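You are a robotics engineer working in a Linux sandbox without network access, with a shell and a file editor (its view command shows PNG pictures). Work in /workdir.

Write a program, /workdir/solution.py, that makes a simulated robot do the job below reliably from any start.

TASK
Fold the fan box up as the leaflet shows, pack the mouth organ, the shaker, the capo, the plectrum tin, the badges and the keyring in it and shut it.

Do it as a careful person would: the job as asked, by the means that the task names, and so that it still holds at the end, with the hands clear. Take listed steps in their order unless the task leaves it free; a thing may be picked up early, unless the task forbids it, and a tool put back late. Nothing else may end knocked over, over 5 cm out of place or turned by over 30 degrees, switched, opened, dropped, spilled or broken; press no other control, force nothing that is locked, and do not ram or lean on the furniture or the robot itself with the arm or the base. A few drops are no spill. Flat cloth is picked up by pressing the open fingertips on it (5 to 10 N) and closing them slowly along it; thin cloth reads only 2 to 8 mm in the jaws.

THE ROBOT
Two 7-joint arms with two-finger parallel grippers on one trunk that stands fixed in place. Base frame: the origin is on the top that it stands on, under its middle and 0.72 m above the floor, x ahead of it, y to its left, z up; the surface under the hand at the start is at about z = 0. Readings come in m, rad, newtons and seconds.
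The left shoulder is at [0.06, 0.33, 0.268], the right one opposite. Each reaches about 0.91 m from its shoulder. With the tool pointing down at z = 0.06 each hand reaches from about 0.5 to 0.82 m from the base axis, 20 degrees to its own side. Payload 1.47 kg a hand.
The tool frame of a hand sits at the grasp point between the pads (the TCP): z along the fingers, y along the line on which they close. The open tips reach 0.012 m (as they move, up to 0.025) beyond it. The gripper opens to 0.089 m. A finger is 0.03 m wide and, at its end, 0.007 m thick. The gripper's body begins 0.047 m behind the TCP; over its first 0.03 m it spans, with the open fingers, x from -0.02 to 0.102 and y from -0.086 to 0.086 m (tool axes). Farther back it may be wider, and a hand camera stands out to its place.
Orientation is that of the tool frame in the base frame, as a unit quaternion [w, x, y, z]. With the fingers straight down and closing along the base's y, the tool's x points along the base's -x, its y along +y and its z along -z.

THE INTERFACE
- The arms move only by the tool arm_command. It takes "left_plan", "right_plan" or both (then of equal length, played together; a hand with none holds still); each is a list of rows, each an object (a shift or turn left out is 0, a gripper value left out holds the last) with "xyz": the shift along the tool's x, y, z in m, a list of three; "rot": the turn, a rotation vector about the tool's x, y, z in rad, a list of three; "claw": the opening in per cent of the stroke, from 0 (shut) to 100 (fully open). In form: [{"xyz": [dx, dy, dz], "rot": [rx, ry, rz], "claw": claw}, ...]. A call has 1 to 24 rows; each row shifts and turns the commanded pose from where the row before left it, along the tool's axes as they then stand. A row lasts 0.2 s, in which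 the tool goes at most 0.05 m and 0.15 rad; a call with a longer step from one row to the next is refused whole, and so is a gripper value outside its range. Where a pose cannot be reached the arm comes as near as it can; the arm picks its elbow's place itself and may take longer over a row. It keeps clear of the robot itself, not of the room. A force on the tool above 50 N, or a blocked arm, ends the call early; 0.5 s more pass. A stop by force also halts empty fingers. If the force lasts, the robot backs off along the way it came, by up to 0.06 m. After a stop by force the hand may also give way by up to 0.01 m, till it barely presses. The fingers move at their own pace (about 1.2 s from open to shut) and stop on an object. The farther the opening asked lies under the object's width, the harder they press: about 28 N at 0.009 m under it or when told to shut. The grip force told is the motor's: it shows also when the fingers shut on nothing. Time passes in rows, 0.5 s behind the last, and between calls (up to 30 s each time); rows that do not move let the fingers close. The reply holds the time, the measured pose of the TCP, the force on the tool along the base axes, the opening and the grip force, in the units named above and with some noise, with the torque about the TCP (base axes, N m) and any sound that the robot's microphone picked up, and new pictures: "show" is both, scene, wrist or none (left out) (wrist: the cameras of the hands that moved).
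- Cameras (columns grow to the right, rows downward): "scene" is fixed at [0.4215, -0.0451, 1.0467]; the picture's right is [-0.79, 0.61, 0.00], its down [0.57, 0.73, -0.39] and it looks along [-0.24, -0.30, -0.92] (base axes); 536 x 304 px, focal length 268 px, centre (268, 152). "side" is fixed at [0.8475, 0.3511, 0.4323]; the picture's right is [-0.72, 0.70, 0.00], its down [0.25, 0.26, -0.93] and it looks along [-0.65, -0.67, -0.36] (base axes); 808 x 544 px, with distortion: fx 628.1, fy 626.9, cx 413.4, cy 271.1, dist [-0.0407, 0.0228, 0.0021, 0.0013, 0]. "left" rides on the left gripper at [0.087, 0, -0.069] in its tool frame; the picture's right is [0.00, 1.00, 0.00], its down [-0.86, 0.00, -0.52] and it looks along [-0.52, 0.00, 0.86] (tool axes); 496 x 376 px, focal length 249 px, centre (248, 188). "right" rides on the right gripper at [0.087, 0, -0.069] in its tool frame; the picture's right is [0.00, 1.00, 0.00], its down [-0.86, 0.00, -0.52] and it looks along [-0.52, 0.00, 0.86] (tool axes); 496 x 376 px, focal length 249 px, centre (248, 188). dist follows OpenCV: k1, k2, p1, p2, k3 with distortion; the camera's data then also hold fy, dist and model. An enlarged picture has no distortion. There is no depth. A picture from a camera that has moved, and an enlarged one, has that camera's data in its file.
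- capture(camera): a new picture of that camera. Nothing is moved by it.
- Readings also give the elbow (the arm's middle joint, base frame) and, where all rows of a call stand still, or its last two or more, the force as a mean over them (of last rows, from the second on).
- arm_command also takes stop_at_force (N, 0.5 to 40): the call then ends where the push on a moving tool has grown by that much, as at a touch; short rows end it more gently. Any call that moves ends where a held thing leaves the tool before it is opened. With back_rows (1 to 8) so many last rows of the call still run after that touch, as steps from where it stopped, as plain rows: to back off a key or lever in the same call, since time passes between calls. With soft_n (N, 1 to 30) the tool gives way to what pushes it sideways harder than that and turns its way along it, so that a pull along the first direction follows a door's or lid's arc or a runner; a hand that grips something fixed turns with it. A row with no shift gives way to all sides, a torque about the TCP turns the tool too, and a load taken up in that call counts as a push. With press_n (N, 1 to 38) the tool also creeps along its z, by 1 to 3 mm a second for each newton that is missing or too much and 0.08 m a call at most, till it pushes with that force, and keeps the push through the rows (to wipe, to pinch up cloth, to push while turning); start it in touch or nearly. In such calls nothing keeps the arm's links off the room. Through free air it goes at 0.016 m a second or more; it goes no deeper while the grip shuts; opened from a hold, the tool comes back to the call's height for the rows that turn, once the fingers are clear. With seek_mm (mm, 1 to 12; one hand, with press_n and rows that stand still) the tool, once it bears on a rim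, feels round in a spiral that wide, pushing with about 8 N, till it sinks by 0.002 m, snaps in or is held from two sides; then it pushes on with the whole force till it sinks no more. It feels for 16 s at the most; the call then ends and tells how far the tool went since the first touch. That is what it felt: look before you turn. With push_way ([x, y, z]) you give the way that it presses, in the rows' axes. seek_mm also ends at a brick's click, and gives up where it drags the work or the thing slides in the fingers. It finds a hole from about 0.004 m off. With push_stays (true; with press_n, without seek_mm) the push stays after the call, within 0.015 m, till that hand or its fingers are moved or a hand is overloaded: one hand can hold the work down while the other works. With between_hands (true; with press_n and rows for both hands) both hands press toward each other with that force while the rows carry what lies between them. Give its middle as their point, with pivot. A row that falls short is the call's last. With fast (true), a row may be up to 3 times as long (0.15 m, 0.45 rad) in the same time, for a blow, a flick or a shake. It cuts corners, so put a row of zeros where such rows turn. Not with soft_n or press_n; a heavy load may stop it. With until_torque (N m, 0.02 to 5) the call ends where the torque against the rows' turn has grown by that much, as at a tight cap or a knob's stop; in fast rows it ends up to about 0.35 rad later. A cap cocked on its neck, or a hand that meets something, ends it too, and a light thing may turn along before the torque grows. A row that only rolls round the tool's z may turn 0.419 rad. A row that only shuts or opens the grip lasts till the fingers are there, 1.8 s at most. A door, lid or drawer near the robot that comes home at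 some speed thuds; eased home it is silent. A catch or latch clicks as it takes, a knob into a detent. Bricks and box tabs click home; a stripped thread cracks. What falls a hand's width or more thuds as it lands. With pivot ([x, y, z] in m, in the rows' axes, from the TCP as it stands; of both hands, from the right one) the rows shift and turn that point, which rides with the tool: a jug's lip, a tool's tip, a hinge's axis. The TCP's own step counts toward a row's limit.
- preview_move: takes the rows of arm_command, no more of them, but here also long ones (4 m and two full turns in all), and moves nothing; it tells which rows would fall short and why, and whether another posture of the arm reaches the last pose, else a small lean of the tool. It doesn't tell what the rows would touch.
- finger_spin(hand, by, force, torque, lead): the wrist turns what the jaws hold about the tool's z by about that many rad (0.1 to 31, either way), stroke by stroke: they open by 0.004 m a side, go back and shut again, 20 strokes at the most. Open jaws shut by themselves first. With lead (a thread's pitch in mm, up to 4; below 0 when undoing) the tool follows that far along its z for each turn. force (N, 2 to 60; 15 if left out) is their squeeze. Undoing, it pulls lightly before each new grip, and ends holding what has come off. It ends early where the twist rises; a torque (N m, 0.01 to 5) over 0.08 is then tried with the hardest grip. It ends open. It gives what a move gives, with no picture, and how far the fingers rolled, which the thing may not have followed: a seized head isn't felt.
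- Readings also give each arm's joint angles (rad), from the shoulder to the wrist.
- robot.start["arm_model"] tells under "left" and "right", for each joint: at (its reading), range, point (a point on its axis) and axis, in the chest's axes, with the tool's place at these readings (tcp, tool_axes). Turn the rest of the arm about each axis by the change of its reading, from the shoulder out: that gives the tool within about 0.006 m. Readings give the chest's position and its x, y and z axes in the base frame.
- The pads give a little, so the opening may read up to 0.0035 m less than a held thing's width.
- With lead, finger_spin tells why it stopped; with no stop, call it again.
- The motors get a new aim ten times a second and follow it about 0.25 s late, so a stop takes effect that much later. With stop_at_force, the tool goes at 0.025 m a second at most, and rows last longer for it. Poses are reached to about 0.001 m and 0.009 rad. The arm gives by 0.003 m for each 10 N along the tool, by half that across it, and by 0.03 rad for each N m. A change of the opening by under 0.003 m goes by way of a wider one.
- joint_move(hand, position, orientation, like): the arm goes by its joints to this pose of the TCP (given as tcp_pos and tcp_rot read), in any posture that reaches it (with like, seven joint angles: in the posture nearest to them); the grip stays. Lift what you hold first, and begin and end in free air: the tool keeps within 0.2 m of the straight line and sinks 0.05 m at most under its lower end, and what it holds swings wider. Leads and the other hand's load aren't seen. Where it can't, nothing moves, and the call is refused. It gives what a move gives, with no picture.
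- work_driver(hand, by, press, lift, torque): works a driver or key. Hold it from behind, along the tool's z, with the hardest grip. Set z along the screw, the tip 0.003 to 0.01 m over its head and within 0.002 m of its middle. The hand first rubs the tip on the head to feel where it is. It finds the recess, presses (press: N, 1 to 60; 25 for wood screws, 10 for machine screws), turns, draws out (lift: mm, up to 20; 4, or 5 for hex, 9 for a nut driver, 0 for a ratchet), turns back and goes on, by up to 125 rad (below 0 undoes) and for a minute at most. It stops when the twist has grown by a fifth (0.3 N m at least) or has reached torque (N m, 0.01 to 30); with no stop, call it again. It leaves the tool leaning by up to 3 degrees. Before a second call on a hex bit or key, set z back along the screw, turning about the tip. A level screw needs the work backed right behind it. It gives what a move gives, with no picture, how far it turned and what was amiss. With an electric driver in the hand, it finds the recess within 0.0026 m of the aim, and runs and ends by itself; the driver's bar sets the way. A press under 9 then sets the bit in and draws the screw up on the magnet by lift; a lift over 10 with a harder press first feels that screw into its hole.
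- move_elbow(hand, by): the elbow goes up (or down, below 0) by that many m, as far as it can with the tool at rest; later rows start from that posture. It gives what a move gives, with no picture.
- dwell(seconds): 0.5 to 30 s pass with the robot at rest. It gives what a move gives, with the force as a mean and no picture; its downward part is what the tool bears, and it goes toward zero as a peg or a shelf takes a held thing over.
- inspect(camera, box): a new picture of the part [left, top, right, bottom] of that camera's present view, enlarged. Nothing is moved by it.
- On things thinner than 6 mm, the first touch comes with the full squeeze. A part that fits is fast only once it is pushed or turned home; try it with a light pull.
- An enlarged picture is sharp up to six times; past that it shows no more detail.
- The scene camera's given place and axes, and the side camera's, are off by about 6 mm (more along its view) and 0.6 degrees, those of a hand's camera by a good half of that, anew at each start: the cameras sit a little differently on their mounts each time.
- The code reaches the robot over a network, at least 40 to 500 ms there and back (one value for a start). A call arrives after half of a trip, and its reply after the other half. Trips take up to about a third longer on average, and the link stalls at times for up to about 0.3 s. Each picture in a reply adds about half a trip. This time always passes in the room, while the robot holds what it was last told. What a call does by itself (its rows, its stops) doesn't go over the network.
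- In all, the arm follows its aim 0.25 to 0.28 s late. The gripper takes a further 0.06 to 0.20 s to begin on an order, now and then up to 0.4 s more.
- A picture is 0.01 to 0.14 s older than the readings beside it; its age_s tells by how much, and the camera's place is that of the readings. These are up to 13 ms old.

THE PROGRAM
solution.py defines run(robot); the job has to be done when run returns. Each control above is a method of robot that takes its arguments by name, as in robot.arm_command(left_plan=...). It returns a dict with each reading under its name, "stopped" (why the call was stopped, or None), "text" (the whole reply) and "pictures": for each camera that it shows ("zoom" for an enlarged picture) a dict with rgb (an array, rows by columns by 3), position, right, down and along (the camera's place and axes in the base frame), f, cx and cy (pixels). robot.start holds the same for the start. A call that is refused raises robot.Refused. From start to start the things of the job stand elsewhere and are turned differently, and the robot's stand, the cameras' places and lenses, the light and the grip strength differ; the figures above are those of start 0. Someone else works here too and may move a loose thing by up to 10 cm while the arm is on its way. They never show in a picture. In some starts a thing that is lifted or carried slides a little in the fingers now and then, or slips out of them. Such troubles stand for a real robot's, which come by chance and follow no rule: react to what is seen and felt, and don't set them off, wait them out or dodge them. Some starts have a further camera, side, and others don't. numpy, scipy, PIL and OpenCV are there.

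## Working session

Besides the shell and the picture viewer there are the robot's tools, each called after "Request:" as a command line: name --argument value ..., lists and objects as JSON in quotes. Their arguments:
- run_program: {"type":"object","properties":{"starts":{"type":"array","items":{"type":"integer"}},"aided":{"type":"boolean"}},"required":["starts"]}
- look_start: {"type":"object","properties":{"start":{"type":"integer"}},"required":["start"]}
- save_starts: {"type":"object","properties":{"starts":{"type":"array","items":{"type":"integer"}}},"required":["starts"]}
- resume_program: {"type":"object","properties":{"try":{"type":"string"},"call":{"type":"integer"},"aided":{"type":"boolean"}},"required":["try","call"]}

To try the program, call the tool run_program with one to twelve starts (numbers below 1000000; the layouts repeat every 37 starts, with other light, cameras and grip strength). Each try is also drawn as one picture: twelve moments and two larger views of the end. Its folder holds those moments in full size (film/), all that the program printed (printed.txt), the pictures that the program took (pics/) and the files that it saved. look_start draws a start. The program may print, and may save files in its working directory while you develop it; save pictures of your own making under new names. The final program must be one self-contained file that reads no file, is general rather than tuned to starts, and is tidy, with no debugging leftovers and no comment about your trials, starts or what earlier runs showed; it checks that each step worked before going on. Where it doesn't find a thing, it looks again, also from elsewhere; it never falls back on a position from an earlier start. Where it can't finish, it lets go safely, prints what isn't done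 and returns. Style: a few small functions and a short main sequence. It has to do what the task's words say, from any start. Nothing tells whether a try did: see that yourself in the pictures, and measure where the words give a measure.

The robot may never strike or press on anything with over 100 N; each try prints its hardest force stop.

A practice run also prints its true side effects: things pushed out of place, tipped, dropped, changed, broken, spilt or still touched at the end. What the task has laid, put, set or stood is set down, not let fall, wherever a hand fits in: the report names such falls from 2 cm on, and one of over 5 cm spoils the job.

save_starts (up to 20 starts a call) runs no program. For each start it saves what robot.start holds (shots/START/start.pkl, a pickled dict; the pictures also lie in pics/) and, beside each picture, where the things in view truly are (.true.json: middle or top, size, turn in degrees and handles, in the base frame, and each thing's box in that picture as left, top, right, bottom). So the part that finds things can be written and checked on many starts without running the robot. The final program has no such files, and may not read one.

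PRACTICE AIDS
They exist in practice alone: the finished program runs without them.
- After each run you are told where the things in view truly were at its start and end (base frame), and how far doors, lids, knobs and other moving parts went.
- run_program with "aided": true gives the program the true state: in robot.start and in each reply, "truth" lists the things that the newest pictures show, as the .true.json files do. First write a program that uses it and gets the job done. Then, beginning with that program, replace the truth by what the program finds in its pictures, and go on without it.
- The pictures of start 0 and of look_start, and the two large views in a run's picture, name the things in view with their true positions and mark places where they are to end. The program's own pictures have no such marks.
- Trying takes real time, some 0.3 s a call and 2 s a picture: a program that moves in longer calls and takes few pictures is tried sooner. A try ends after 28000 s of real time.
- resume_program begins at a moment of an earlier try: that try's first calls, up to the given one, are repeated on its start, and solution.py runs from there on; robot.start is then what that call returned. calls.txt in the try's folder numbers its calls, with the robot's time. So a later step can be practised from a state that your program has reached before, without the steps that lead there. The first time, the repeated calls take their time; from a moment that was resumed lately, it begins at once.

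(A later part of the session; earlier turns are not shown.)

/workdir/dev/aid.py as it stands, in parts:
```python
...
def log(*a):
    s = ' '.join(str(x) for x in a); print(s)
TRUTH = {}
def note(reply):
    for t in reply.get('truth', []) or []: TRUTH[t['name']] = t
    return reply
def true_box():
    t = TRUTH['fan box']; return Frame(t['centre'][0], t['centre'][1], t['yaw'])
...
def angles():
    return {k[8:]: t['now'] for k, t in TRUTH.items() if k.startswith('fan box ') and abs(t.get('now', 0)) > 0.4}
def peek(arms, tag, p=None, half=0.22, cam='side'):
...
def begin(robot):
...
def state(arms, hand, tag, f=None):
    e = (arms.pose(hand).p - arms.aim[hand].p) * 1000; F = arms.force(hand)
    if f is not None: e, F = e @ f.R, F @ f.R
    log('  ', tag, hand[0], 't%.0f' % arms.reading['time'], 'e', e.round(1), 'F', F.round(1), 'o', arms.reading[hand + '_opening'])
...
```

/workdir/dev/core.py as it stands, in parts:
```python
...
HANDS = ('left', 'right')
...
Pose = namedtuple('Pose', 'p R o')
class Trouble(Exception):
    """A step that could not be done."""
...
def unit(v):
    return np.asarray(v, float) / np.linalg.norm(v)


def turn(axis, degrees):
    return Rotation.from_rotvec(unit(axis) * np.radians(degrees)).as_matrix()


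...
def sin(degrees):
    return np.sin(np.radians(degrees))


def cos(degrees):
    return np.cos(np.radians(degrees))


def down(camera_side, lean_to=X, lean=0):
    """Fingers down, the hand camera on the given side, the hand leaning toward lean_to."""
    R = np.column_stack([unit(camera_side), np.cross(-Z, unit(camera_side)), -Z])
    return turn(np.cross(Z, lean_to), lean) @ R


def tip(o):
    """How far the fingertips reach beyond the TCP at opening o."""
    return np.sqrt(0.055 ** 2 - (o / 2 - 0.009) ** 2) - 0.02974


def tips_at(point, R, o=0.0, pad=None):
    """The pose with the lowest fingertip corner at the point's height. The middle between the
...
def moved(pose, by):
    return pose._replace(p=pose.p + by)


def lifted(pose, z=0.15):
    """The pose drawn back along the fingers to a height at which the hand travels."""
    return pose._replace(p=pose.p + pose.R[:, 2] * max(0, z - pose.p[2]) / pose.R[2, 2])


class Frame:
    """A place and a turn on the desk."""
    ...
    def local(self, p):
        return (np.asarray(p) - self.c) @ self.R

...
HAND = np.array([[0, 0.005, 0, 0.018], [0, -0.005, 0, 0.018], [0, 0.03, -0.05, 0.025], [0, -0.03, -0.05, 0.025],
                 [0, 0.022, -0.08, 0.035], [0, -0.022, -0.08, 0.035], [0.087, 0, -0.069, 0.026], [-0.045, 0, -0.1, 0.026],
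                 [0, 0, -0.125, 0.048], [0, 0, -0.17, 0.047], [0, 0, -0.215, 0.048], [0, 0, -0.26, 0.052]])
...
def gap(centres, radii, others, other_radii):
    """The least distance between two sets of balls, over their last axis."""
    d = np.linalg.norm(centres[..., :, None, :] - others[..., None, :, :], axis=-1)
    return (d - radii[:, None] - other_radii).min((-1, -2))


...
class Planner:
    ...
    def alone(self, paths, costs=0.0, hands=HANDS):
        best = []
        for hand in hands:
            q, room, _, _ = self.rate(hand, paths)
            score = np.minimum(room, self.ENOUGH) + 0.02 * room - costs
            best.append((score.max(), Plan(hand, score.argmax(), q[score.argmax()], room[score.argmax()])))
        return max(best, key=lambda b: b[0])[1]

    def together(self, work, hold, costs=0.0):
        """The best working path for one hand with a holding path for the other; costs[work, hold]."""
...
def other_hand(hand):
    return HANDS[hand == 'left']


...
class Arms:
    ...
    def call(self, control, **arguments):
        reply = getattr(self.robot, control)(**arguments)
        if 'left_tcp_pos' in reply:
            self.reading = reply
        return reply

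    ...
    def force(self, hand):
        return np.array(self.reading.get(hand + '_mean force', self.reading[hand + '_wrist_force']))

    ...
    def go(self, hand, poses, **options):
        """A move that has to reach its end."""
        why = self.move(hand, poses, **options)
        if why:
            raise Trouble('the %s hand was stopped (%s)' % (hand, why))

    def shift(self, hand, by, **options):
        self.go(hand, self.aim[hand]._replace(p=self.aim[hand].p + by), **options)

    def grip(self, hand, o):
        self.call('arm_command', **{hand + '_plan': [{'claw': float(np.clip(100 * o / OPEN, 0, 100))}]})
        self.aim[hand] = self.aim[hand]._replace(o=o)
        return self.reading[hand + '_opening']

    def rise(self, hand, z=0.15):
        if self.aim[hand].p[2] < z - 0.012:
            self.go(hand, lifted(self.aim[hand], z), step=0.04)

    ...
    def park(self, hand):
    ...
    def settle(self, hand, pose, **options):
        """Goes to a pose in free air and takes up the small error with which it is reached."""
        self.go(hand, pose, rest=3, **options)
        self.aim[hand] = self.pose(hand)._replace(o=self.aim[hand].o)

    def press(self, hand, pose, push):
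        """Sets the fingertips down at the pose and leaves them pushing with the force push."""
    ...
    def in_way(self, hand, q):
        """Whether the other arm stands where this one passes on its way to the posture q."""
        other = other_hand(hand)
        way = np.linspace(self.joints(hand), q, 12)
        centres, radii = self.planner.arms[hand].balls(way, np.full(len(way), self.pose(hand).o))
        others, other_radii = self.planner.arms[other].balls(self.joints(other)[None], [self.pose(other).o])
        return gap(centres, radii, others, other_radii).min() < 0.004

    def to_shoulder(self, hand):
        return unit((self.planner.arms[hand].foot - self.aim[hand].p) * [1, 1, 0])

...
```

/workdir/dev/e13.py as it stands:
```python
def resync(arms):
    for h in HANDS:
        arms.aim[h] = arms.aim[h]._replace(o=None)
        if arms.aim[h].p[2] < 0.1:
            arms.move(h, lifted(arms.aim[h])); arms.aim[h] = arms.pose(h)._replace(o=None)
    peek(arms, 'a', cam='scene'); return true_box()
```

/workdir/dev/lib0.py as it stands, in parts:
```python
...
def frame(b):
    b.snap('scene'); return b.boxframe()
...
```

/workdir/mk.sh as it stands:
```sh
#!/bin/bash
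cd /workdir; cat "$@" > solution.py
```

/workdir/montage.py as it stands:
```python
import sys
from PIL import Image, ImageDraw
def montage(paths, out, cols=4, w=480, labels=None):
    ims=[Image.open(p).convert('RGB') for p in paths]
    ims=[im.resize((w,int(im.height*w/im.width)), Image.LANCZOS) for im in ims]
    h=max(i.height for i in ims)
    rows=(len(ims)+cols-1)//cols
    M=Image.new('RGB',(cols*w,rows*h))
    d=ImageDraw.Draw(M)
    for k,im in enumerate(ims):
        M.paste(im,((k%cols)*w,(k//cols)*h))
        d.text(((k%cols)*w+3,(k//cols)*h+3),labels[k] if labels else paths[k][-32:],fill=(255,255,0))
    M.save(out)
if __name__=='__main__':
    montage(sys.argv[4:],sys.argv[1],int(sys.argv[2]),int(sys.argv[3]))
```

```bash
cd /workdir
cat > dev/fold.py <<'EOF'


# ---------------------------------------------------------------- folding

CARD = 0.003
Job = namedtuple('Job', 'ways holds costs')
RIM = np.array([[sx * 0.1, y, 0.045] for sx in (1, -1) for y in np.arange(-0.14, 0.141, 0.02)]
               + [[sx * x, sy * 0.088, 0.047] for sx in (1, -1) for sy in (1, -1) for x in (0.045, 0.065, 0.085)])


def clears_walls(pose):
    """Whether knuckles, body and camera of the hand stay off the upright sides and ears."""
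    return gap(pose.p + HAND[2:8, :3] @ pose.R.T, HAND[2:8, 3], RIM, 0.005) > 0


def holds(points, away):
    """Poses of shut fingertips on the card at the points, leaning roughly away from the work."""
    leans = [(away, 12), (away, 30)] + [(turn(Z, a) @ away, 30) for a in (-90, -45, 45, 90)]
    poses = [tips_at(np.r_[point[:2], CARD], down(turn(Z, a) @ X, *lean))
             for point in points for a in (0, 90, 180, 270) for lean in leans]
    return [pose for pose in poses if clears_walls(pose)]


def tilt(pose):
    return 1 + pose.R[2, 2]


def outline(way):
    """The few poses by which a way, a list of strokes, is judged."""
    return [lifted(way[0][0])] + [pose for stroke in way for pose in stroke[::max(1, (len(stroke) - 1) // 2)]]


def plan_job(arms, box, job):
    costs = job.costs + 0.03 * np.add.outer([tilt(way[0][0]) for way in job.ways], [tilt(pose) for pose in job.holds])
    return arms.planner.together([[box.pose(pose) for pose in outline(way)] for way in job.ways],
                                 [[box.pose(lifted(pose)), box.pose(pose)] for pose in job.holds], costs)


def hold_and_reach(arms, box, job, push=-14 * Z):
    """One hand holds the card down; the other comes over the start of its way, which is returned."""
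    work, hold = plan_job(arms, box, job)
    log('  plan', work.hand, work.index, hold.index, 'room %.3f' % work.room)
    if work.room < 0:
        raise Trouble('out of reach')
    for hand in HANDS:
        arms.rise(hand)
    if arms.in_way(hold.hand, hold.q):
        arms.park(work.hand)
    pose = box.pose(job.holds[hold.index])
    arms.over(hold, pose)
    arms.press(hold.hand, pose, box.R @ push)
    now = arms.pose(hold.hand)
    log('   holder moved', (1000 * (now.p + now.R[:, 2] * tip(0) - pose.p - pose.R[:, 2] * tip(0))).round(1), arms.force(hold.hand))
    way = [[box.pose(pose) for pose in stroke] for stroke in job.ways[work.index]]
    arms.over(work, way[0][0])
    return work.hand, way


def scoop_job(hinge, out, along, inside, width, bend, sweep, o=0.05):
    """A pad meets the edge of a flat panel, lifts it by friction and leads it round its crease.
    Then the shut fingertips follow sweep: pairs of distance out from the crease and height."""
    def way(start, R):
        def at(r, angle=0, z=0.0):
            return tips_at(start + out * r * cos(angle) + Z * (r * sin(angle) + z), R, o, out)
        arc = [at(width - np.interp(a, [45, 80], [0.008, 0.012]), a) for a in np.arange(0, bend + 1, 8)]
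        return [[at(width + 0.009, z=0.006), at(width + 0.009)], arc, [tips_at(start + out * d + Z * z, R) for d, z in sweep]]
    side = np.cross(Z, out)
    starts = [np.r_[hinge, 0] + side * s for s in along]
    ways = [way(start, turn(out, slant) @ down(camera * side, out, 6))
            for start in starts for camera in (1, -1) for slant in (0, -25, 25)]
    poses = [holds([start - out * d for d in inside], -out) for start in starts]
    in_line = np.equal.outer(np.arange(len(ways)) // 6, [k for k, some in enumerate(poses) for _ in some])
    return Job(ways, sum(poses, []), np.where(in_line, 0, np.inf))


def round_crease(r, first, last, out=0.009, z=0.001):
    return [(r * cos(a) + out, r * sin(a) + z) for a in np.linspace(first, last, 9)]


def push_edge(arms, hand, start, pose, inward, newtons):
    """Sets the pad on the desk and pushes it against the card's edge; returns how far past the pose it had to go."""
    idle, extra, sink = arms.force(hand), 0.0, 0.0025
    arms.go(hand, moved(start, -sink * Z), step=0.002, rest=2)
    state(arms, hand, 'desk')
    if arms.pose(hand).p[2] < start.p[2] - 0.0015:
        sink = 0.0005
        arms.go(hand, moved(start, -sink * Z))
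    sink += 0.0002 * newtons * max(0, inward @ arms.to_shoulder(hand))
    for _ in range(4):
        arms.go(hand, moved(pose, inward * extra - sink * Z), step=0.004, rest=2)
        state(arms, hand, 'push')
        missing = newtons + (arms.force(hand) - idle) @ inward
        if missing < 2:
            break
        extra += min(missing / 1500, 0.005)
    return extra if missing < newtons / 2 else None


def scoop(arms, box, job, out, newtons=17, first=4):
    """A first short lift leaves the edge off the desk, so that the pad then takes it from lower down.
    Ends with shut fingers at the start of the sweep, which is returned."""
    hand, ((hover, desk), arc, sweep) = hold_and_reach(arms, box, job, newtons * (0.4 * out - 2.0 * Z))
    inward = box.R @ -out
    for _ in range(5):
        arms.settle(hand, hover)
        idle = arms.force(hand)
        extra = push_edge(arms, hand, desk, arc[0], inward, newtons)
        if extra is None:
            arms.shift(hand, 0.01 * Z)
            continue
        log('   extra %.1f mm' % (1000 * extra))
        arms.go(hand, [moved(pose, inward * extra) for pose in arc[1:first + 1]], step=0.008, rest=2)
        state(arms, hand, 'pre', box)
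        lifting = (idle - arms.force(hand)) @ inward > newtons / 3
        arms.go(hand, [moved(arc[first], -0.03 * inward), moved(hover, 0.02 * Z - 0.005 * inward), hover])
        if lifting:
            break
    else:
        raise Trouble('the pad slips off the edge of the card')
    arc = [moved(pose, inward * (extra / 2 - 0.003)) for pose in arc]
    arms.go(hand, [desk, arc[0]], step=0.005)
    arms.go(hand, arc[1:], rest=2)
    state(arms, hand, 'bent', box)
    above = lifted(sweep[0], arc[-1].p[2] + 0.03)
    arms.go(hand, [arc[-3], lifted(arc[-3], above.p[2]), above._replace(o=None)])
    arms.grip(hand, 0)
    arms.go(hand, sweep[0])
    return hand, sweep


def let_spring(arms, hand, arc):
    """Follows the panel back past where it comes to rest, and lifts the hand."""
    arms.go(hand, arc[:4:-2])
    arms.rise(hand)


def ear_job(sx, sy, bend=165, r=0.04, z=0.015):
    """Shut fingertips sweep an upright ear round its crease."""
    def at(R, angle, off=0.0):
        along, across = sy * Y * cos(angle) - sx * X * sin(angle), -sx * X * cos(angle) - sy * Y * sin(angle)
        thick = abs(across @ R[:, 0]) * 0.015 + abs(across @ R[:, 1]) * 0.008 + max(0, -across @ R[:, 2]) * 0.035
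        return tips_at(np.array([sx * 0.0965, sy * 0.088, z]) + along * r - across * (thick + CARD / 2 + off), R)
    turns = [down(turn(Z, a) @ X, *lean) for a in (0, 90, 180, 270)
             for lean in [(X, 0)] + [(turn(Z, b) @ X, 20) for b in (0, 90, 180, 270)]]
    ways = [[[at(R, 0, 0.045)] + [at(R, angle) for angle in np.linspace(0, bend, 16)]] for R in turns if R[2, 0] > -0.1]
    points = [(-sx * x, -sy * y) for x in (-0.03, 0.03) for y in (0.03, 0.115)]
    return Job(ways, holds(points, unit([-0.5 * sx, -sy, 0])), 0)


def fold_ear(arms, box, job):
    hand, (path,) = hold_and_reach(arms, box, job)
    arms.go(hand, path[0])
    arms.go(hand, path[1:])
    state(arms, hand, 'ear', box)
    let_spring(arms, hand, path[1:])


def side_job(sx):
    return scoop_job((sx * 0.0965, 0), sx * X, (-0.055, 0, 0.055), (0.115, 0.14), 0.051, 96, [(0.062, 0.025)] + round_crease(0.04, 70, 165))


def fold_side(arms, box, sx):
    hand, sweep = scoop(arms, box, side_job(sx), sx * X)
    arms.go(hand, sweep[1:], rest=2)
    for _ in range(4):
        state(arms, hand, 'over', box)
        missing = 22 - arms.force(hand)[2]
        if missing > 1.5:
            arms.shift(hand, -Z * min(missing / 1300, 0.006), step=0.003, rest=2)
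    arms.go(hand, sweep[::-2])
    arms.rise(hand)


def slide(arms, box, goal, walls):
    """Pinches one of the upright walls and slides the box to the goal."""
    turned = (goal.yaw - box.yaw + 180) % 360 - 180
    frames = [Frame(*(box.c + (goal.c - box.c) * t)[:2], box.yaw + turned * t) for t in np.linspace(0, 1, 13)]
    grips = [Pose(np.r_[point, 0.043], turn(out, slant) @ down(camera * np.cross(Z, out)), 0.05)
             for point, out in walls for camera in (1, -1) for slant in (0, -20, 20)]
    paths = [[frame.pose(grip) for frame in frames] for grip in grips]
    plan = arms.planner.alone([outline([path]) for path in paths], 0.03 * np.array([tilt(grip) for grip in grips]))
    log('  slide', plan.hand, plan.index, 'room %.3f' % plan.room)
    hand, path = plan.hand, paths[plan.index]
    arms.park(other_hand(hand))
    arms.over(plan, path[0])
    arms.go(hand, path[0])
    arms.grip(hand, 0)
    state(arms, hand, 'pinched', box)
    arms.go(hand, [pose._replace(o=0) for pose in path[1:]])
    state(arms, hand, 'slid', goal)
    arms.grip(hand, 0.05)
    arms.rise(hand)


def front_job():
    up = round_crease(0.085, 40, 90)
    over = [(-0.047 * sin(a) * (0.8 + a / 450) + 0.008, 0.052 + 0.04 * cos(a)) for a in (15, 30, 45, 60, 75, 90)]
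    return scoop_job((0, -0.0915), -Y, (0,), (0.15, 0.2), 0.1055, 80, [(0.105, 0.055)] + up + over + [(-0.04, 0.04), (-0.04, 0.03), (-0.04, 0.02)], 0.085)


def lock_job(o=0.055):
    """One pad raises the front wall while the other finger comes down on the inner wall."""
    way = [(-0.15, 0.045, 35), (-0.125, 0.04, 35), (-0.105, 0.038, 35), (-0.092, 0.036, 35), (-0.092, 0.026, 30),
           (-0.092, 0.02, 20), (-0.092, 0.02, 10), (-0.092, 0.02, 0)]

    def at(y, z, R):
        return Pose(np.array([0, y, z]) - R @ [0, -np.sign(R[1, 1]) * o / 2, tip(o)], R, o)
    return Job([[[at(y, z, down(camera * X, -Y, lean)) for y, z, lean in way]] for camera in (1, -1)], holds([(0, 0.06), (0, 0.115)], Y), 0)
EOF
cat > dev/e12.py <<'EOF'
def look(arms, box, tag):
    peek(arms, tag, box.c); a = angles()
    note(arms.call('capture', camera='scene')); log('      scene', {k: v for k, v in angles().items() if k not in a})
    return true_box()
def front(arms, box):
    hand, sweep = scoop(arms, box, front_job(), -Y, 8, 6)
    F = box.point([0, -0.09, 0.04])
    for a, b in ((1, 10), (10, 13), (13, 16), (16, 17), (17, 18), (18, 19)):
        arms.go(hand, sweep[a:b], step=0.015, rest=2); state(arms, hand, 'roll', box); peek(arms, 'roll', F, 0.16)
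    arms.go(hand, sweep[17:5:-2]); arms.rise(hand); peek(arms, 'rolled', F, 0.16)
    return true_box()
def lock(arms, box):
    hand, (path,) = hold_and_reach(arms, box, lock_job()); F = box.point([0, -0.09, 0.04])
    arms.go(hand, path[0])
    for a, b in ((1, 4), (4, 5), (5, 6), (6, 8)):
        arms.go(hand, path[a:b], step=0.01, rest=2); state(arms, hand, 'lock', box); peek(arms, 'lock', F, 0.16)
    for o in (0.04, 0.025, 0.012):
        arms.go(hand, moved(path[-1], box.R @ -Y * (path[-1].o - o) / 2)._replace(o=o), rest=3); state(arms, hand, 'close', box); peek(arms, 'close', F, 0.16)
        log([l for l in arms.reading['text'].split('\n') if 'click' in l or 'sound' in l])
    arms.grip(hand, 0); state(arms, hand, 'pinch', box); log([l for l in arms.reading['text'].split('\n') if 'click' in l or 'sound' in l]); peek(arms, 'pinch', F, 0.16)
    arms.grip(hand, 0.03); arms.rise(hand); peek(arms, 'free', F, 0.16)
EOF
cat > dev/e16.py <<'EOF'
def run(robot):
    arms = begin(robot); box = true_box()
    fold_side(arms, box, 1); box = look(arms, box, 'side')
    slide(arms, box, Frame(0.35, 0.16, 12), [((0.0965, y), X) for y in (-0.05, 0.05)])
    box = look(arms, box, 'slid')
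    fold_side(arms, box, -1); box = look(arms, box, 'side')
    for sy in (-1, 1):
        for sx in (1, -1):
            fold_ear(arms, box, ear_job(sx, sy)); box = look(arms, box, 'ear')
    box = front(arms, box)
    lock(arms, box)
EOF
./mk.sh dev/core.py dev/aid.py dev/fold.py dev/e12.py dev/e16.py
```

```text
(no output)
```

Request:
run_program --starts '[17]' --aided true

```text
start 17: the program crashed; ended at 260 s after 135 calls; force stops 1, the hardest at 54 N; side effects: fan box inner is still touched; fan box back is still touched; picture: runs/032_start17/film.png
truly, at the start (base frame, m): fan box middle [0.275, 0.207, 0.002], turned 6.0 degrees; mouth organ middle [0.392, -0.1, 0.019], turned 180.0 degrees; fan box inside top [0.274, 0.208, 0.003], turned 6.0 degrees; shaker middle [0.386, -0.26, 0.018], turned -179.0 degrees; capo middle [0.389, -0.18, 0.017], turned 176.0 degrees; plectrum tin middle [0.282, -0.096, 0.016], turned 175.0 degrees; badges middle [0.276, -0.256, 0.017], turned 178.0 degrees; keyring middle [0.279, -0.176, 0.018], turned -178.0 degrees; fan box right front ear middle [0.408, 0.102, 0.002], turned to -0.0 degrees (shut 90.0, open 0.0); fan box inner wall middle [0.292, 0.033, 0.002], turned to 0.0 degrees (shut 90.0, open 0.0); fan box wall top middle [0.289, 0.061, 0.002], turned to -0.0 degrees (shut 90.0, open 0.0); fan box right side middle [0.396, 0.219, 0.002], turned to 0.0 degrees (shut 90.0, open 0.0); fan box front wall middle [0.286, 0.09, 0.002], turned to -0.0 degrees (shut 90.0, open 0.0); gift board middle [0.344, -0.179, 0.004], turned 178.0 degrees; fan box right back ear middle [0.384, 0.335, 0.002], turned to 0.0 degrees (shut 90.0, open 0.0); fan box left front ear middle [0.165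, 0.078, 0.002], turned to -0.0 degrees (shut 90.0, open 0.0)
truly, at the end (base frame, m): fan box middle [0.348, 0.164, 0.002], turned 12.0 degrees; mouth organ middle [0.392, -0.1, 0.019], turned 180.0 degrees; fan box inside top [0.347, 0.165, 0.003], turned 12.0 degrees; shaker middle [0.386, -0.26, 0.018], turned -179.0 degrees; capo middle [0.389, -0.18, 0.017], turned 176.0 degrees; plectrum tin middle [0.282, -0.096, 0.016], turned 175.0 degrees; badges middle [0.276, -0.256, 0.017], turned 178.0 degrees; keyring middle [0.279, -0.176, 0.018], turned -178.0 degrees; fan box inner wall middle [0.359, 0.109, 0.059], turned to 15.5 degrees (shut 90.0, open 0.0); fan box back wall middle [0.324, 0.279, 0.002], turned to 0.0 degrees (shut 90.0, open 0.0); fan box wall top middle [0.365, 0.082, 0.054], turned to 61.3 degrees (shut 90.0, open 0.0); fan box front wall middle [0.366, 0.076, 0.027], turned to 94.8 degrees (shut 90.0, open 0.0); fan box right back ear middle [0.4, 0.268, 0.031], turned to 83.2 degrees (shut 90.0, open 0.0); fan box left back ear middle [0.256, 0.241, 0.032], turned to 78.3 degrees (shut 90.0, open 0.0); fan box right front ear middle [0.439, 0.112, 0.03], turned to 129.5 degrees (shut 90.0, open 0.0); fan box left front ear middle [0.287, 0.078, 0.031], turned to 124.5 degrees (shut 90.0, open 0.0)
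truly, parts that move: fan box right front ear turns from 90 (shut) to 0 (open) degrees: -0 at the start, -72.1 to 165.8 on the way, 129.5 at the end; fan box inner wall turns from 90 (shut) to 0 (open) degrees: 0 at the start, -1.1 to 18.4 on the way, 15.5 at the end; fan box wall top turns from 90 (shut) to 0 (open) degrees: -0 at the start, -0 to 62.6 on the way, 61.3 at the end; fan box right side turns from 90 (shut) to 0 (open) degrees: 0 at the start, 0 to 159.2 on the way, 84.1 at the end; fan box front wall turns from 90 (shut) to 0 (open) degrees: -0 at the start, -0.1 to 95.7 on the way, 94.8 at the end; fan box right back ear turns from 90 (shut) to 0 (open) degrees: 0 at the start, -72.1 to 163 on the way, 83.2 at the end; fan box left front ear turns from 90 (shut) to 0 (open) degrees: -0 at the start, -30 to 157.9 on the way, 124.5 at the end; fan box left side turns from 90 (shut) to 0 (open) degrees: 0 at the start, 0 to 148.2 on the way, 59.3 at the end
ide': 84.1, 'right front ear': 85.1, 'left back ear': 78.6, 'right back ear': 83.4, 'left front ear': 81.1}
      scene {}
  plan right 0 20 room 0.070
    press [ 0.5 -4.4 -1.3]
   holder moved [-0.3  0.3 -2. ] [-0.35 -1.3  14.28]
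   desk r t231 e [0.7 0.2 1.5] F [-1.   0.1  4.1] o 0.086
   push r t234 e [ 3.2 -5.   0.2] F [ 1.6 -9.6  4.8] o 0.0886
   extra 0.0 mm
   pre r t237 e [ 0.9 -3.2 -0.3] F [-0.8 -5.7  3.1] o 0.0867
   bent r t244 e [ 0.7 -0.2 -0.5] F [ 0.7 -1.9  0.6] o 0.0855
   roll r t252 e [2.3 0.9 3. ] F [ 1.8 -1.7  4.2] o 0.0
   roll [0.348, 0.164, 0.002] 12.0 0 {'inner wall': 18.3, 'wall top': 34.1, 'right back ear': 83.2, 'front wall': 63.8, 'left back ear': 78.3, 'right front ear': 85.2, 'left front ear': 80.8}
   roll r t254 e [0.2 1.2 0.7] F [-0.5 -0.7  2.6] o 0.0
   roll [0.348, 0.163, 0.002] 12.0 0 {'inner wall': 14.8, 'wall top': 29.6, 'right back ear': 83.2, 'front wall': 90.2, 'left back ear': 78.3, 'right front ear': 91.5, 'left front ear': 102.5}
   roll r t256 e [1.  2.6 5.6] F [-2.5 -1.5  9.9] o 0.0
   roll [0.348, 0.163, 0.002] 12.0 0 {'inner wall': 18.4, 'wall top': 61.8, 'front wall': 95.4, 'right back ear': 83.2, 'left back ear': 78.3, 'right front ear': 138.2, 'left front ear': 133.5}
   roll r t258 e [ 1.2  2.1 16.7] F [-11.7 -11.3  31.6] o 0.0
   roll [0.348, 0.164, 0.001] 12.0 0 {'inner wall': 18.4, 'wall top': 62.6, 'front wall': 95.7, 'right back ear': 83.2, 'left back ear': 78.3, 'right front ear': 137.7, 'left front ear': 135.0}
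  stop right stopped in row 3 (right hand): the force on the tool passed its limit at 54 N (the readings are from after the stop); the commanded pose is now the measured one
Traceback (most recent call last):
  File "solution.py", line 637, in run
    box = front(arms, box)
  File "solution.py", line 615, in front
    arms.go(hand, sweep[a:b], step=0.015, rest=2); state(arms, hand, 'roll', box); peek(arms, 'roll', F, 0.16)
    ~~~~~~~^^^^^^^^^^^^^^^^^^^^^^^^^^^^^^^^^^^^^^
  File "solution.py", line 278, in go
    raise Trouble('the %s hand was stopped (%s)' % (hand, why))
<run_path>.Trouble: the right hand was stopped (stopped in row 3 (right hand): the force on the tool passed its limit at 54 N (the readings are from after the stop); the commanded pose is now the measured one)
```

```bash
cd /workdir && cut -c1-230 runs/032_start17/printed.txt | grep -v -e "press \[" -e "push " -e "desk " | head -50; python montage.py /tmp/m.png 3 520 $(ls runs/032_start17/0*_side.png runs/032_start17/0*_ear.png | tail -5)  $(ls runs/032_start17/0*_roll.png)
```

```text
  plan right 6 52 room 0.024
   holder moved [ 0.8 -1.  -2. ] [-9.67 -1.38 28.4 ]
   extra 7.7 mm
   pre r t27 e [10.1 -0.7  4.6] F [11.3  1.5  1.7] o 0.0527
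   bent r t34 e [ 4.9 -0.   2.9] F [ 3.9 -0.6  1.8] o 0.0514
   over r t42 e [ 5.4  2.3 11.1] F [ 3.8 -3.2 14.3] o 0.0
   over r t43 e [ 6.   3.3 13.8] F [ 2.6 -2.7 17.3] o 0.0
   over r t45 e [ 6.4  3.6 15.9] F [ 1.6 -3.3 19.8] o 0.0
   over r t46 e [ 5.3  3.6 16. ] F [ 1.3 -3.4 19.4] o 0.0
   side [0.275, 0.206, 0.002] 5.0 0 {'right side': 81.6, 'right back ear': -33.8}
      scene {}
  slide right 0 room 0.077
   pinched r t62 e [-0.3 -0.1 -1. ] F [0.  0.  0.1] o 0.003
   slid r t66 e [ 0.5 -0.5  0.9] F [-0.3  0.3  0.6] o 0.003
   slid [0.351, 0.161, 0.002] 12.0 0 {'right side': 88.9, 'right front ear': -33.6, 'right back ear': -33.8}
      scene {}
  plan right 6 44 room 0.041
   holder moved [-0.2 -0.  -0.8] [-0.05  1.24 33.95]
   extra 3.3 mm
   pre r t99 e [-9.4  1.4 -3.8] F [-16.4  -0.8   1.7] o 0.054
   bent r t106 e [-1.3  1.1 -1.2] F [-4.4  0.3  2.9] o 0.0513
   over r t114 e [0.  0.6 9.5] F [-9.9 -9.5 21.8] o 0.0
   over r t114 e [0.  0.6 9.5] F [-9.9 -9.5 21.8] o 0.0
   over r t114 e [0.  0.6 9.5] F [-9.9 -9.5 21.8] o 0.0
   over r t114 e [0.  0.6 9.5] F [-9.9 -9.5 21.8] o 0.0
   side [0.352, 0.161, 0.001] 12.0 0 {'right side': 88.8, 'right back ear': -33.7, 'left side': 76.4, 'right front ear': -33.6, 'left front ear': -16.0}
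      scene {}
  plan right 12 19 room 0.069
   holder moved [ 0.5 -0.6 -2.4] [ 0.56 -0.7   9.42]
   ear r t134 e [ 0.  -0.1  0.2] F [-0.7 -0.5  0.8] o 0.0
   ear [0.351, 0.162, 0.002] 12.0 0 {'right back ear': -33.7, 'right front ear': 85.2, 'right side': 81.5, 'left back ear': -16.0}
      scene {}
  plan right 0 52 room 0.062
   holder moved [-0.4 -0.4 -1.2] [-2.66 -1.14 13.84]
   ear r t155 e [ 0.5  0.3 -0.5] F [0.4 0.2 0. ] o 0.0
   ear [0.35, 0.162, 0.002] 12.0 0 {'right back ear': -33.7, 'left front ear': 81.2, 'right side': 81.6, 'left back ear': -16.0}
      scene {}
  plan left 0 30 room 0.059
   holder moved [ 2.3  1.2 -1. ] [-0.42  0.01 12.11]
   ear l t178 e [-0.1 -0.4  0.1] F [ 0.4 -0.3  0.4] o 0.0001
   ear [0.35, 0.162, 0.002] 12.0 0 {'right front ear': 85.1, 'left front ear': 81.2, 'right back ear': 83.4, 'right side': 84.1}
      scene {}
  plan right 11 36 room 0.005
   holder moved [-0.9 -0.6 -1.5] [ 1.23 -2.   11.25]
  via park False
   ear r t208 e [0.4 0.2 0.6] F [-0.   0.4  0.1] o 0.0
   ear [0.348, 0.161, 0.002] 12.0 0 {'right side': 84.1, 'right front ear': 85.1, 'left back ear': 78.6, 'right back ear': 83.4, 'left front ear': 81.1}
      scene {}
  plan right 0 20 room 0.070
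   holder moved [-0.3  0.3 -2. ] [-0.35 -1.3  14.28]
```

View /tmp/m.png

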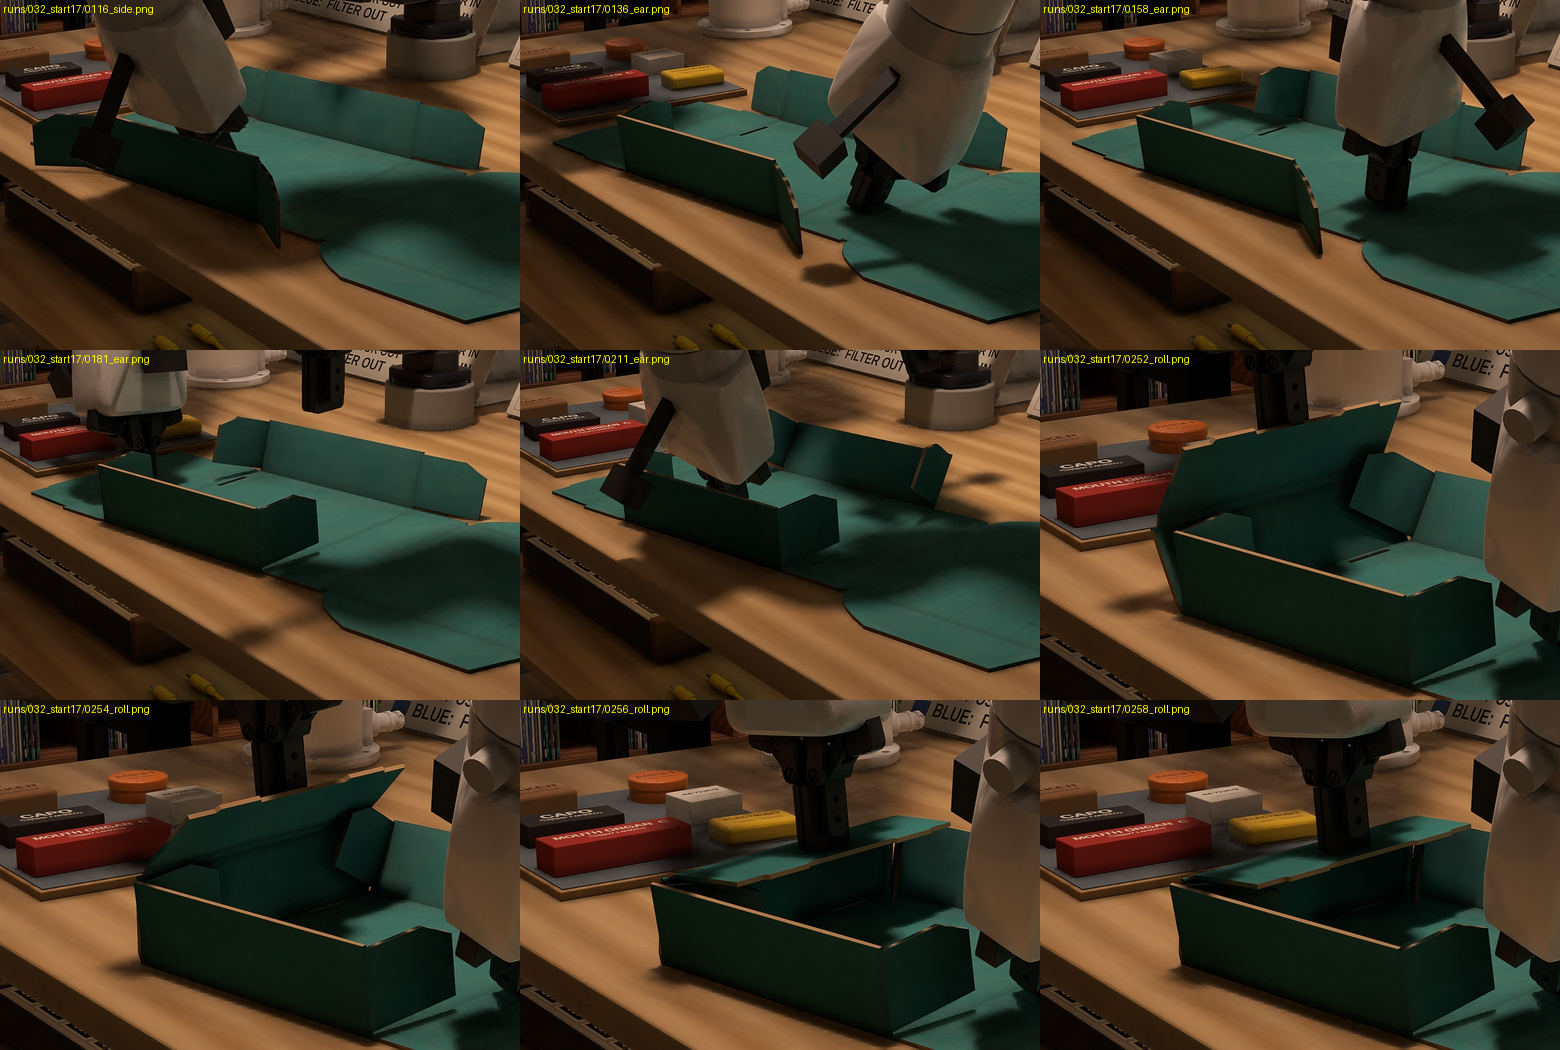

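```bash
cd /workdir && cat runs/031_start17/calls.txt | sed -n 14,30p | tr '\n' ';'
cat > dev/e15.py <<'EOF'
def ang(arms):
    TRUTH.clear(); note(arms.call('capture', camera='side'))
    return angles().get('right side')
def run(robot):
    arms = begin(robot); box = true_box(); hand = 'right'
    arms.aim[hand] = arms.aim[hand]._replace(o=0.0)
    R = down(box.R @ Y); R = R if R[:, 0] @ arms.pose(hand).R[:, 0] > 0 else down(box.R @ -Y)
    y = box.local(arms.pose(hand).p)[1]
    def at(d, z=0.035): return tips_at(box.point([0.0965 + d, y, z]), R)
    def probe(tag, d, back):
        arms.go(hand, at(d), step=0.01, rest=6); F = arms.force(hand) @ box.R - idle; a = ang(arms)
        s = '%s d %.0f angle %s F %s' % (tag, d * 1000, a, F.round(1))
        if back is not None:
            arms.go(hand, at(back), step=0.01); s += ' rest %s' % ang(arms)
        log(s)
    arms.go(hand, [at(0.06, 0.08), at(0.05)], rest=8); idle = arms.force(hand) @ box.R; log('start', ang(arms))
    for d in (0.024, 0.02, 0.016, 0.012, 0.006, 0.0, -0.008, 0.0, 0.006, 0.012, 0.016, 0.02, 0.024, 0.03): probe('out', d, None)
    arms.go(hand, [at(0.05), at(0.05, 0.08), at(-0.02, 0.08), at(-0.02)])
    for d in (0.005, 0.009, 0.013, 0.018, 0.024): probe('in', d, -0.02)
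    arms.go(hand, [at(-0.02, 0.08), at(0.06, 0.08), at(0.06)])
    for d in (0.02, 0.012, 0.006): probe('out', d, 0.06)
EOF
./mk.sh dev/core.py dev/aid.py dev/fold.py dev/e15.py
```

```text
14 28.6 s arm_command;15 30.4 s arm_command;16 34.1 s arm_command;17 35.5 s arm_command;18 36.9 s arm_command;19 37.1 s capture;20 39.0 s arm_command;21 43.3 s arm_command;22 43.4 s capture;23 45.8 s arm_command;24 45.9 s capture;25 50.0 s arm_command;26 50.2 s capture;27 52.5 s arm_command;28 52.6 s capture;29 56.8 s arm_command;30 56.9 s capture;
```

Request:
resume_program --try "runs/031_start17" --call 24 --aided true

```text
start 17: the program ran to its end; ended at 123 s after 65 calls; force stops 0; side effects: fan box is still touched; picture: runs/033_start17/film.png
truly, at the start (base frame, m): fan box middle [0.275, 0.207, 0.002], turned 6.0 degrees; mouth organ middle [0.392, -0.1, 0.019], turned 180.0 degrees; fan box inside top [0.274, 0.208, 0.003], turned 6.0 degrees; shaker middle [0.386, -0.26, 0.018], turned -179.0 degrees; capo middle [0.389, -0.18, 0.017], turned 176.0 degrees; plectrum tin middle [0.282, -0.096, 0.016], turned 175.0 degrees; badges middle [0.276, -0.256, 0.017], turned 178.0 degrees; keyring middle [0.279, -0.176, 0.018], turned -178.0 degrees; fan box right front ear middle [0.408, 0.102, 0.002], turned to -0.0 degrees (shut 90.0, open 0.0); fan box inner wall middle [0.292, 0.033, 0.002], turned to 0.0 degrees (shut 90.0, open 0.0); fan box wall top middle [0.289, 0.061, 0.002], turned to -0.0 degrees (shut 90.0, open 0.0); fan box right side middle [0.396, 0.219, 0.002], turned to 0.0 degrees (shut 90.0, open 0.0); fan box front wall middle [0.286, 0.09, 0.002], turned to -0.0 degrees (shut 90.0, open 0.0); gift board middle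 [0.344, -0.179, 0.004], turned 178.0 degrees; fan box right back ear middle [0.384, 0.335, 0.002], turned to 0.0 degrees (shut 90.0, open 0.0); fan box left front ear middle [0.165, 0.078, 0.002], turned to -0.0 degrees (shut 90.0, open 0.0)
truly, at the end (base frame, m): fan box middle [0.276, 0.206, 0.002], turned 6.0 degrees; mouth organ middle [0.392, -0.1, 0.019], turned 180.0 degrees; fan box inside top [0.276, 0.208, 0.003], turned 6.0 degrees; shaker middle [0.386, -0.26, 0.018], turned -179.0 degrees; capo middle [0.389, -0.18, 0.017], turned 176.0 degrees; badges middle [0.276, -0.256, 0.017], turned 178.0 degrees; keyring middle [0.279, -0.176, 0.018], turned -178.0 degrees; fan box front wall middle [0.287, 0.089, 0.002], turned to 0.1 degrees (shut 90.0, open 0.0); fan box right side middle [0.38, 0.216, 0.026], turned to 71.7 degrees (shut 90.0, open 0.0); fan box right front ear middle [0.392, 0.099, 0.026], turned to -0.8 degrees (shut 90.0, open 0.0); fan box left front ear middle [0.166, 0.077, 0.002], turned to 0.0 degrees (shut 90.0, open 0.0); fan box wall top middle [0.29, 0.061, 0.002], turned to -0.0 degrees (shut 90.0, open 0.0); fan box left side middle [0.154, 0.194, 0.002], turned to 0.1 degrees (shut 90.0, open 0.0); fan box inner wall middle [0.293, 0.032, 0.002], turned to -0.0 degrees (shut 90.0, open 0.0); fan box right back ear middle [0.369, 0.332, 0.026], turned to -0.8 degrees (shut 90.0, open 0.0); fan box back wall middle [0.265, 0.323, 0.002], turned to 0.0 degrees (shut 90.0, open 0.0)
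truly, parts that move: fan box right front ear turns from 90 (shut) to 0 (open) degrees: -0 at the start, -3.9 to -0 on the way, -0.8 at the end; fan box inner wall turns from 90 (shut) to 0 (open) degrees: 0 at the start, 0 to 0 on the way, -0 at the end; fan box wall top turns from 90 (shut) to 0 (open) degrees: -0 at the start, -0 to -0 on the way, -0 at the end; fan box right side turns from 90 (shut) to 0 (open) degrees: 0 at the start, 0 to 136.7 on the way, 71.7 at the end; fan box front wall turns from 90 (shut) to 0 (open) degrees: -0 at the start, -0 to 0.1 on the way, 0.1 at the end; fan box right back ear turns from 90 (shut) to 0 (open) degrees: 0 at the start, -3.9 to 0 on the way, -0.8 at the end; fan box left front ear turns from 90 (shut) to 0 (open) degrees: -0 at the start, -0 to -0 on the way, 0 at the end; fan box left side turns from 90 (shut) to 0 (open) degrees: 0 at the start, 0 to 0.1 on the way, 0.1 at the end
start 71.6
out d 24 angle 80.7 F [ 0.5 -0.1 -0.1]
out d 20 angle 85.6 F [ 1.  -0.4  0.8]
out d 16 angle 90.0 F [ 0.9  0.  -0.1]
out d 12 angle 95.1 F [ 1.6 -0.  -0.1]
out d 6 angle 102.8 F [1.7 0.5 0.8]
out d 0 angle 111.1 F [ 2.5 -0.4 -0.5]
out d -8 angle 119.7 F [ 2.9  0.1 -0.1]
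out d 0 angle 112.0 F [1.4 0.1 1.7]
out d 6 angle 105.0 F [ 1.6 -0.4  0.6]
out d 12 angle 96.2 F [ 1.1  0.1 -0.1]
out d 16 angle 90.2 F [ 0.9  0.  -0.1]
out d 20 angle 85.8 F [ 0.4  0.  -0.4]
out d 24 angle 81.2 F [ 0.6 -0.2  0. ]
out d 30 angle 72.8 F [0.6 0.  0. ]
in d 5 angle 66.6 F [ 0.1 -0.2  0. ] rest 66.6
in d 9 angle 61.3 F [-0.  -0.2 -0. ] rest 61.3
in d 13 angle 57.1 F [-0.  -0.4  0. ] rest 57.1
in d 18 angle 51.9 F [-0.3  0.   0.2] rest 55.6
in d 24 angle 48.3 F [-0.  -0.1  0.4] rest 55.6
out d 20 angle 86.8 F [ 1.   0.1 -0. ] rest 71.7
out d 12 angle 96.9 F [ 1.5 -0.2 -0.7] rest 71.7
out d 6 angle 104.5 F [ 2.2 -0.9  0.1] rest 71.7
```

```bash
cd /workdir
python - <<'EOF'
s=open('dev/fold.py').read()
old=s[s.index("def ear_job"):s.index("def side_job")]
new='''def against(point, push, R, off=0.0):
    """Shut fingertips at the back of an upright panel through the point, to be pushed that way."""
    thick = abs(push @ R[:, 0]) * 0.015 + abs(push @ R[:, 1]) * 0.01 + max(0, -push @ R[:, 2]) * (0.052 - point[2])
    return tips_at(point - push * (thick + CARD / 2 + off), R)


def ear_job(sx, sy):
    """Shut fingertips sweep an upright ear round its crease, and then right the side, which gives under that."""
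    def at(R, angle, off=0.0):
        along, across = sy * Y * cos(angle) - sx * X * sin(angle), -sx * X * cos(angle) - sy * Y * sin(angle)
        return against(np.array([sx * 0.0965, sy * 0.088, 0.015]) + along * 0.04, across, R, off)
    turns = [down(turn(Z, a) @ X, *lean) for a in (0, 90, 180, 270)
             for lean in [(X, 0)] + [(turn(Z, b) @ X, 20) for b in (0, 90, 180, 270)]]
    ways = [[[at(R, 0, 0.045)] + [at(R, angle) for angle in np.linspace(0, 165, 16)],
             [against(np.array([sx * 0.0965, sy * 0.065, 0.033]), -sx * X, R, off) for off in (0.037, -0.001)]]
            for R in turns if R[2, 0] > -0.1]
    points = [(-sx * x, -sy * y) for x in (-0.03, 0.03) for y in (0.03, 0.115)]
    return Job(ways, holds(points, unit([-0.5 * sx, -sy, 0])), 0)


def fold_ear(arms, box, job):
    hand, (sweep, right) = hold_and_reach(arms, box, job)
    arms.go(hand, sweep + sweep[:6:-2])
    arms.go(hand, [lifted(sweep[7], 0.11), lifted(right[0], 0.11), right[0], right[1], right[1]], rest=2)
    state(arms, hand, 'nudge', box)
    arms.go(hand, [right[0], lifted(right[0])])


'''
s=s.replace(old,new)
old=s[s.index("def front_job"):s.index("def lock_job")]
new='''def front_job():
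    up = round_crease(0.088, 40, 90, out=0.012)
    over = [(0.011 - (0.042 - a / 22000) * sin(a), 0.0535 + (0.04 - a / 22000) * cos(a)) for a in (15, 30, 45, 60, 75, 90)]
    return scoop_job((0, -0.0915), -Y, (0,), (0.15, 0.2), 0.1055, 80, [(0.108, 0.055)] + up + over + [(-0.028, 0.044), (-0.029, 0.032), (-0.029, 0.02)], 0.085)


'''
s=s.replace(old,new)
open('dev/fold.py','w').write(s)
s=open('dev/e12.py').read()
s=s.replace("arms.go(hand, sweep[a:b], step=0.015, rest=2); state(arms, hand, 'roll', box); peek(arms, 'roll', F, 0.16)","arms.go(hand, sweep[a:b], step=0.015, rest=2); state(arms, hand, 'roll', box); peek(arms, 'roll', F, 0.16)\n        if np.linalg.norm(arms.force(hand)) > 20: break")
s=s.replace("    note(arms.call('capture', camera='scene')); log('      scene', {k: v for k, v in angles().items() if k not in a})\n","")
open('dev/e12.py','w').write(s)
EOF
cat > dev/e16.py <<'EOF'
def run(robot):
    arms = begin(robot); box = resync(arms)
    for sy in (-1, 1):
        for sx in (1, -1):
            fold_ear(arms, box, ear_job(sx, sy)); box = look(arms, box, 'ear')
    box = front(arms, box)
    lock(arms, box)
EOF
./mk.sh dev/core.py dev/aid.py dev/fold.py dev/e12.py dev/e13.py dev/e16.py; grep -n "" runs/032_start17/calls.txt | sed -n 55,68p | tr '\n' ';'
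```

```text
55:55 109.7 s arm_command;56:56 110.7 s arm_command;57:57 113.8 s arm_command;58:58 115.4 s arm_command;59:59 116.7 s arm_command;60:60 116.8 s inspect;61:61 117.4 s capture;62:62 119.5 s arm_command;63:63 121.4 s joint_move;64:64 123.7 s arm_command;65:65 126.3 s arm_command;66:66 128.1 s joint_move;67:67 129.7 s arm_command;68:68 133.7 s arm_command;
```

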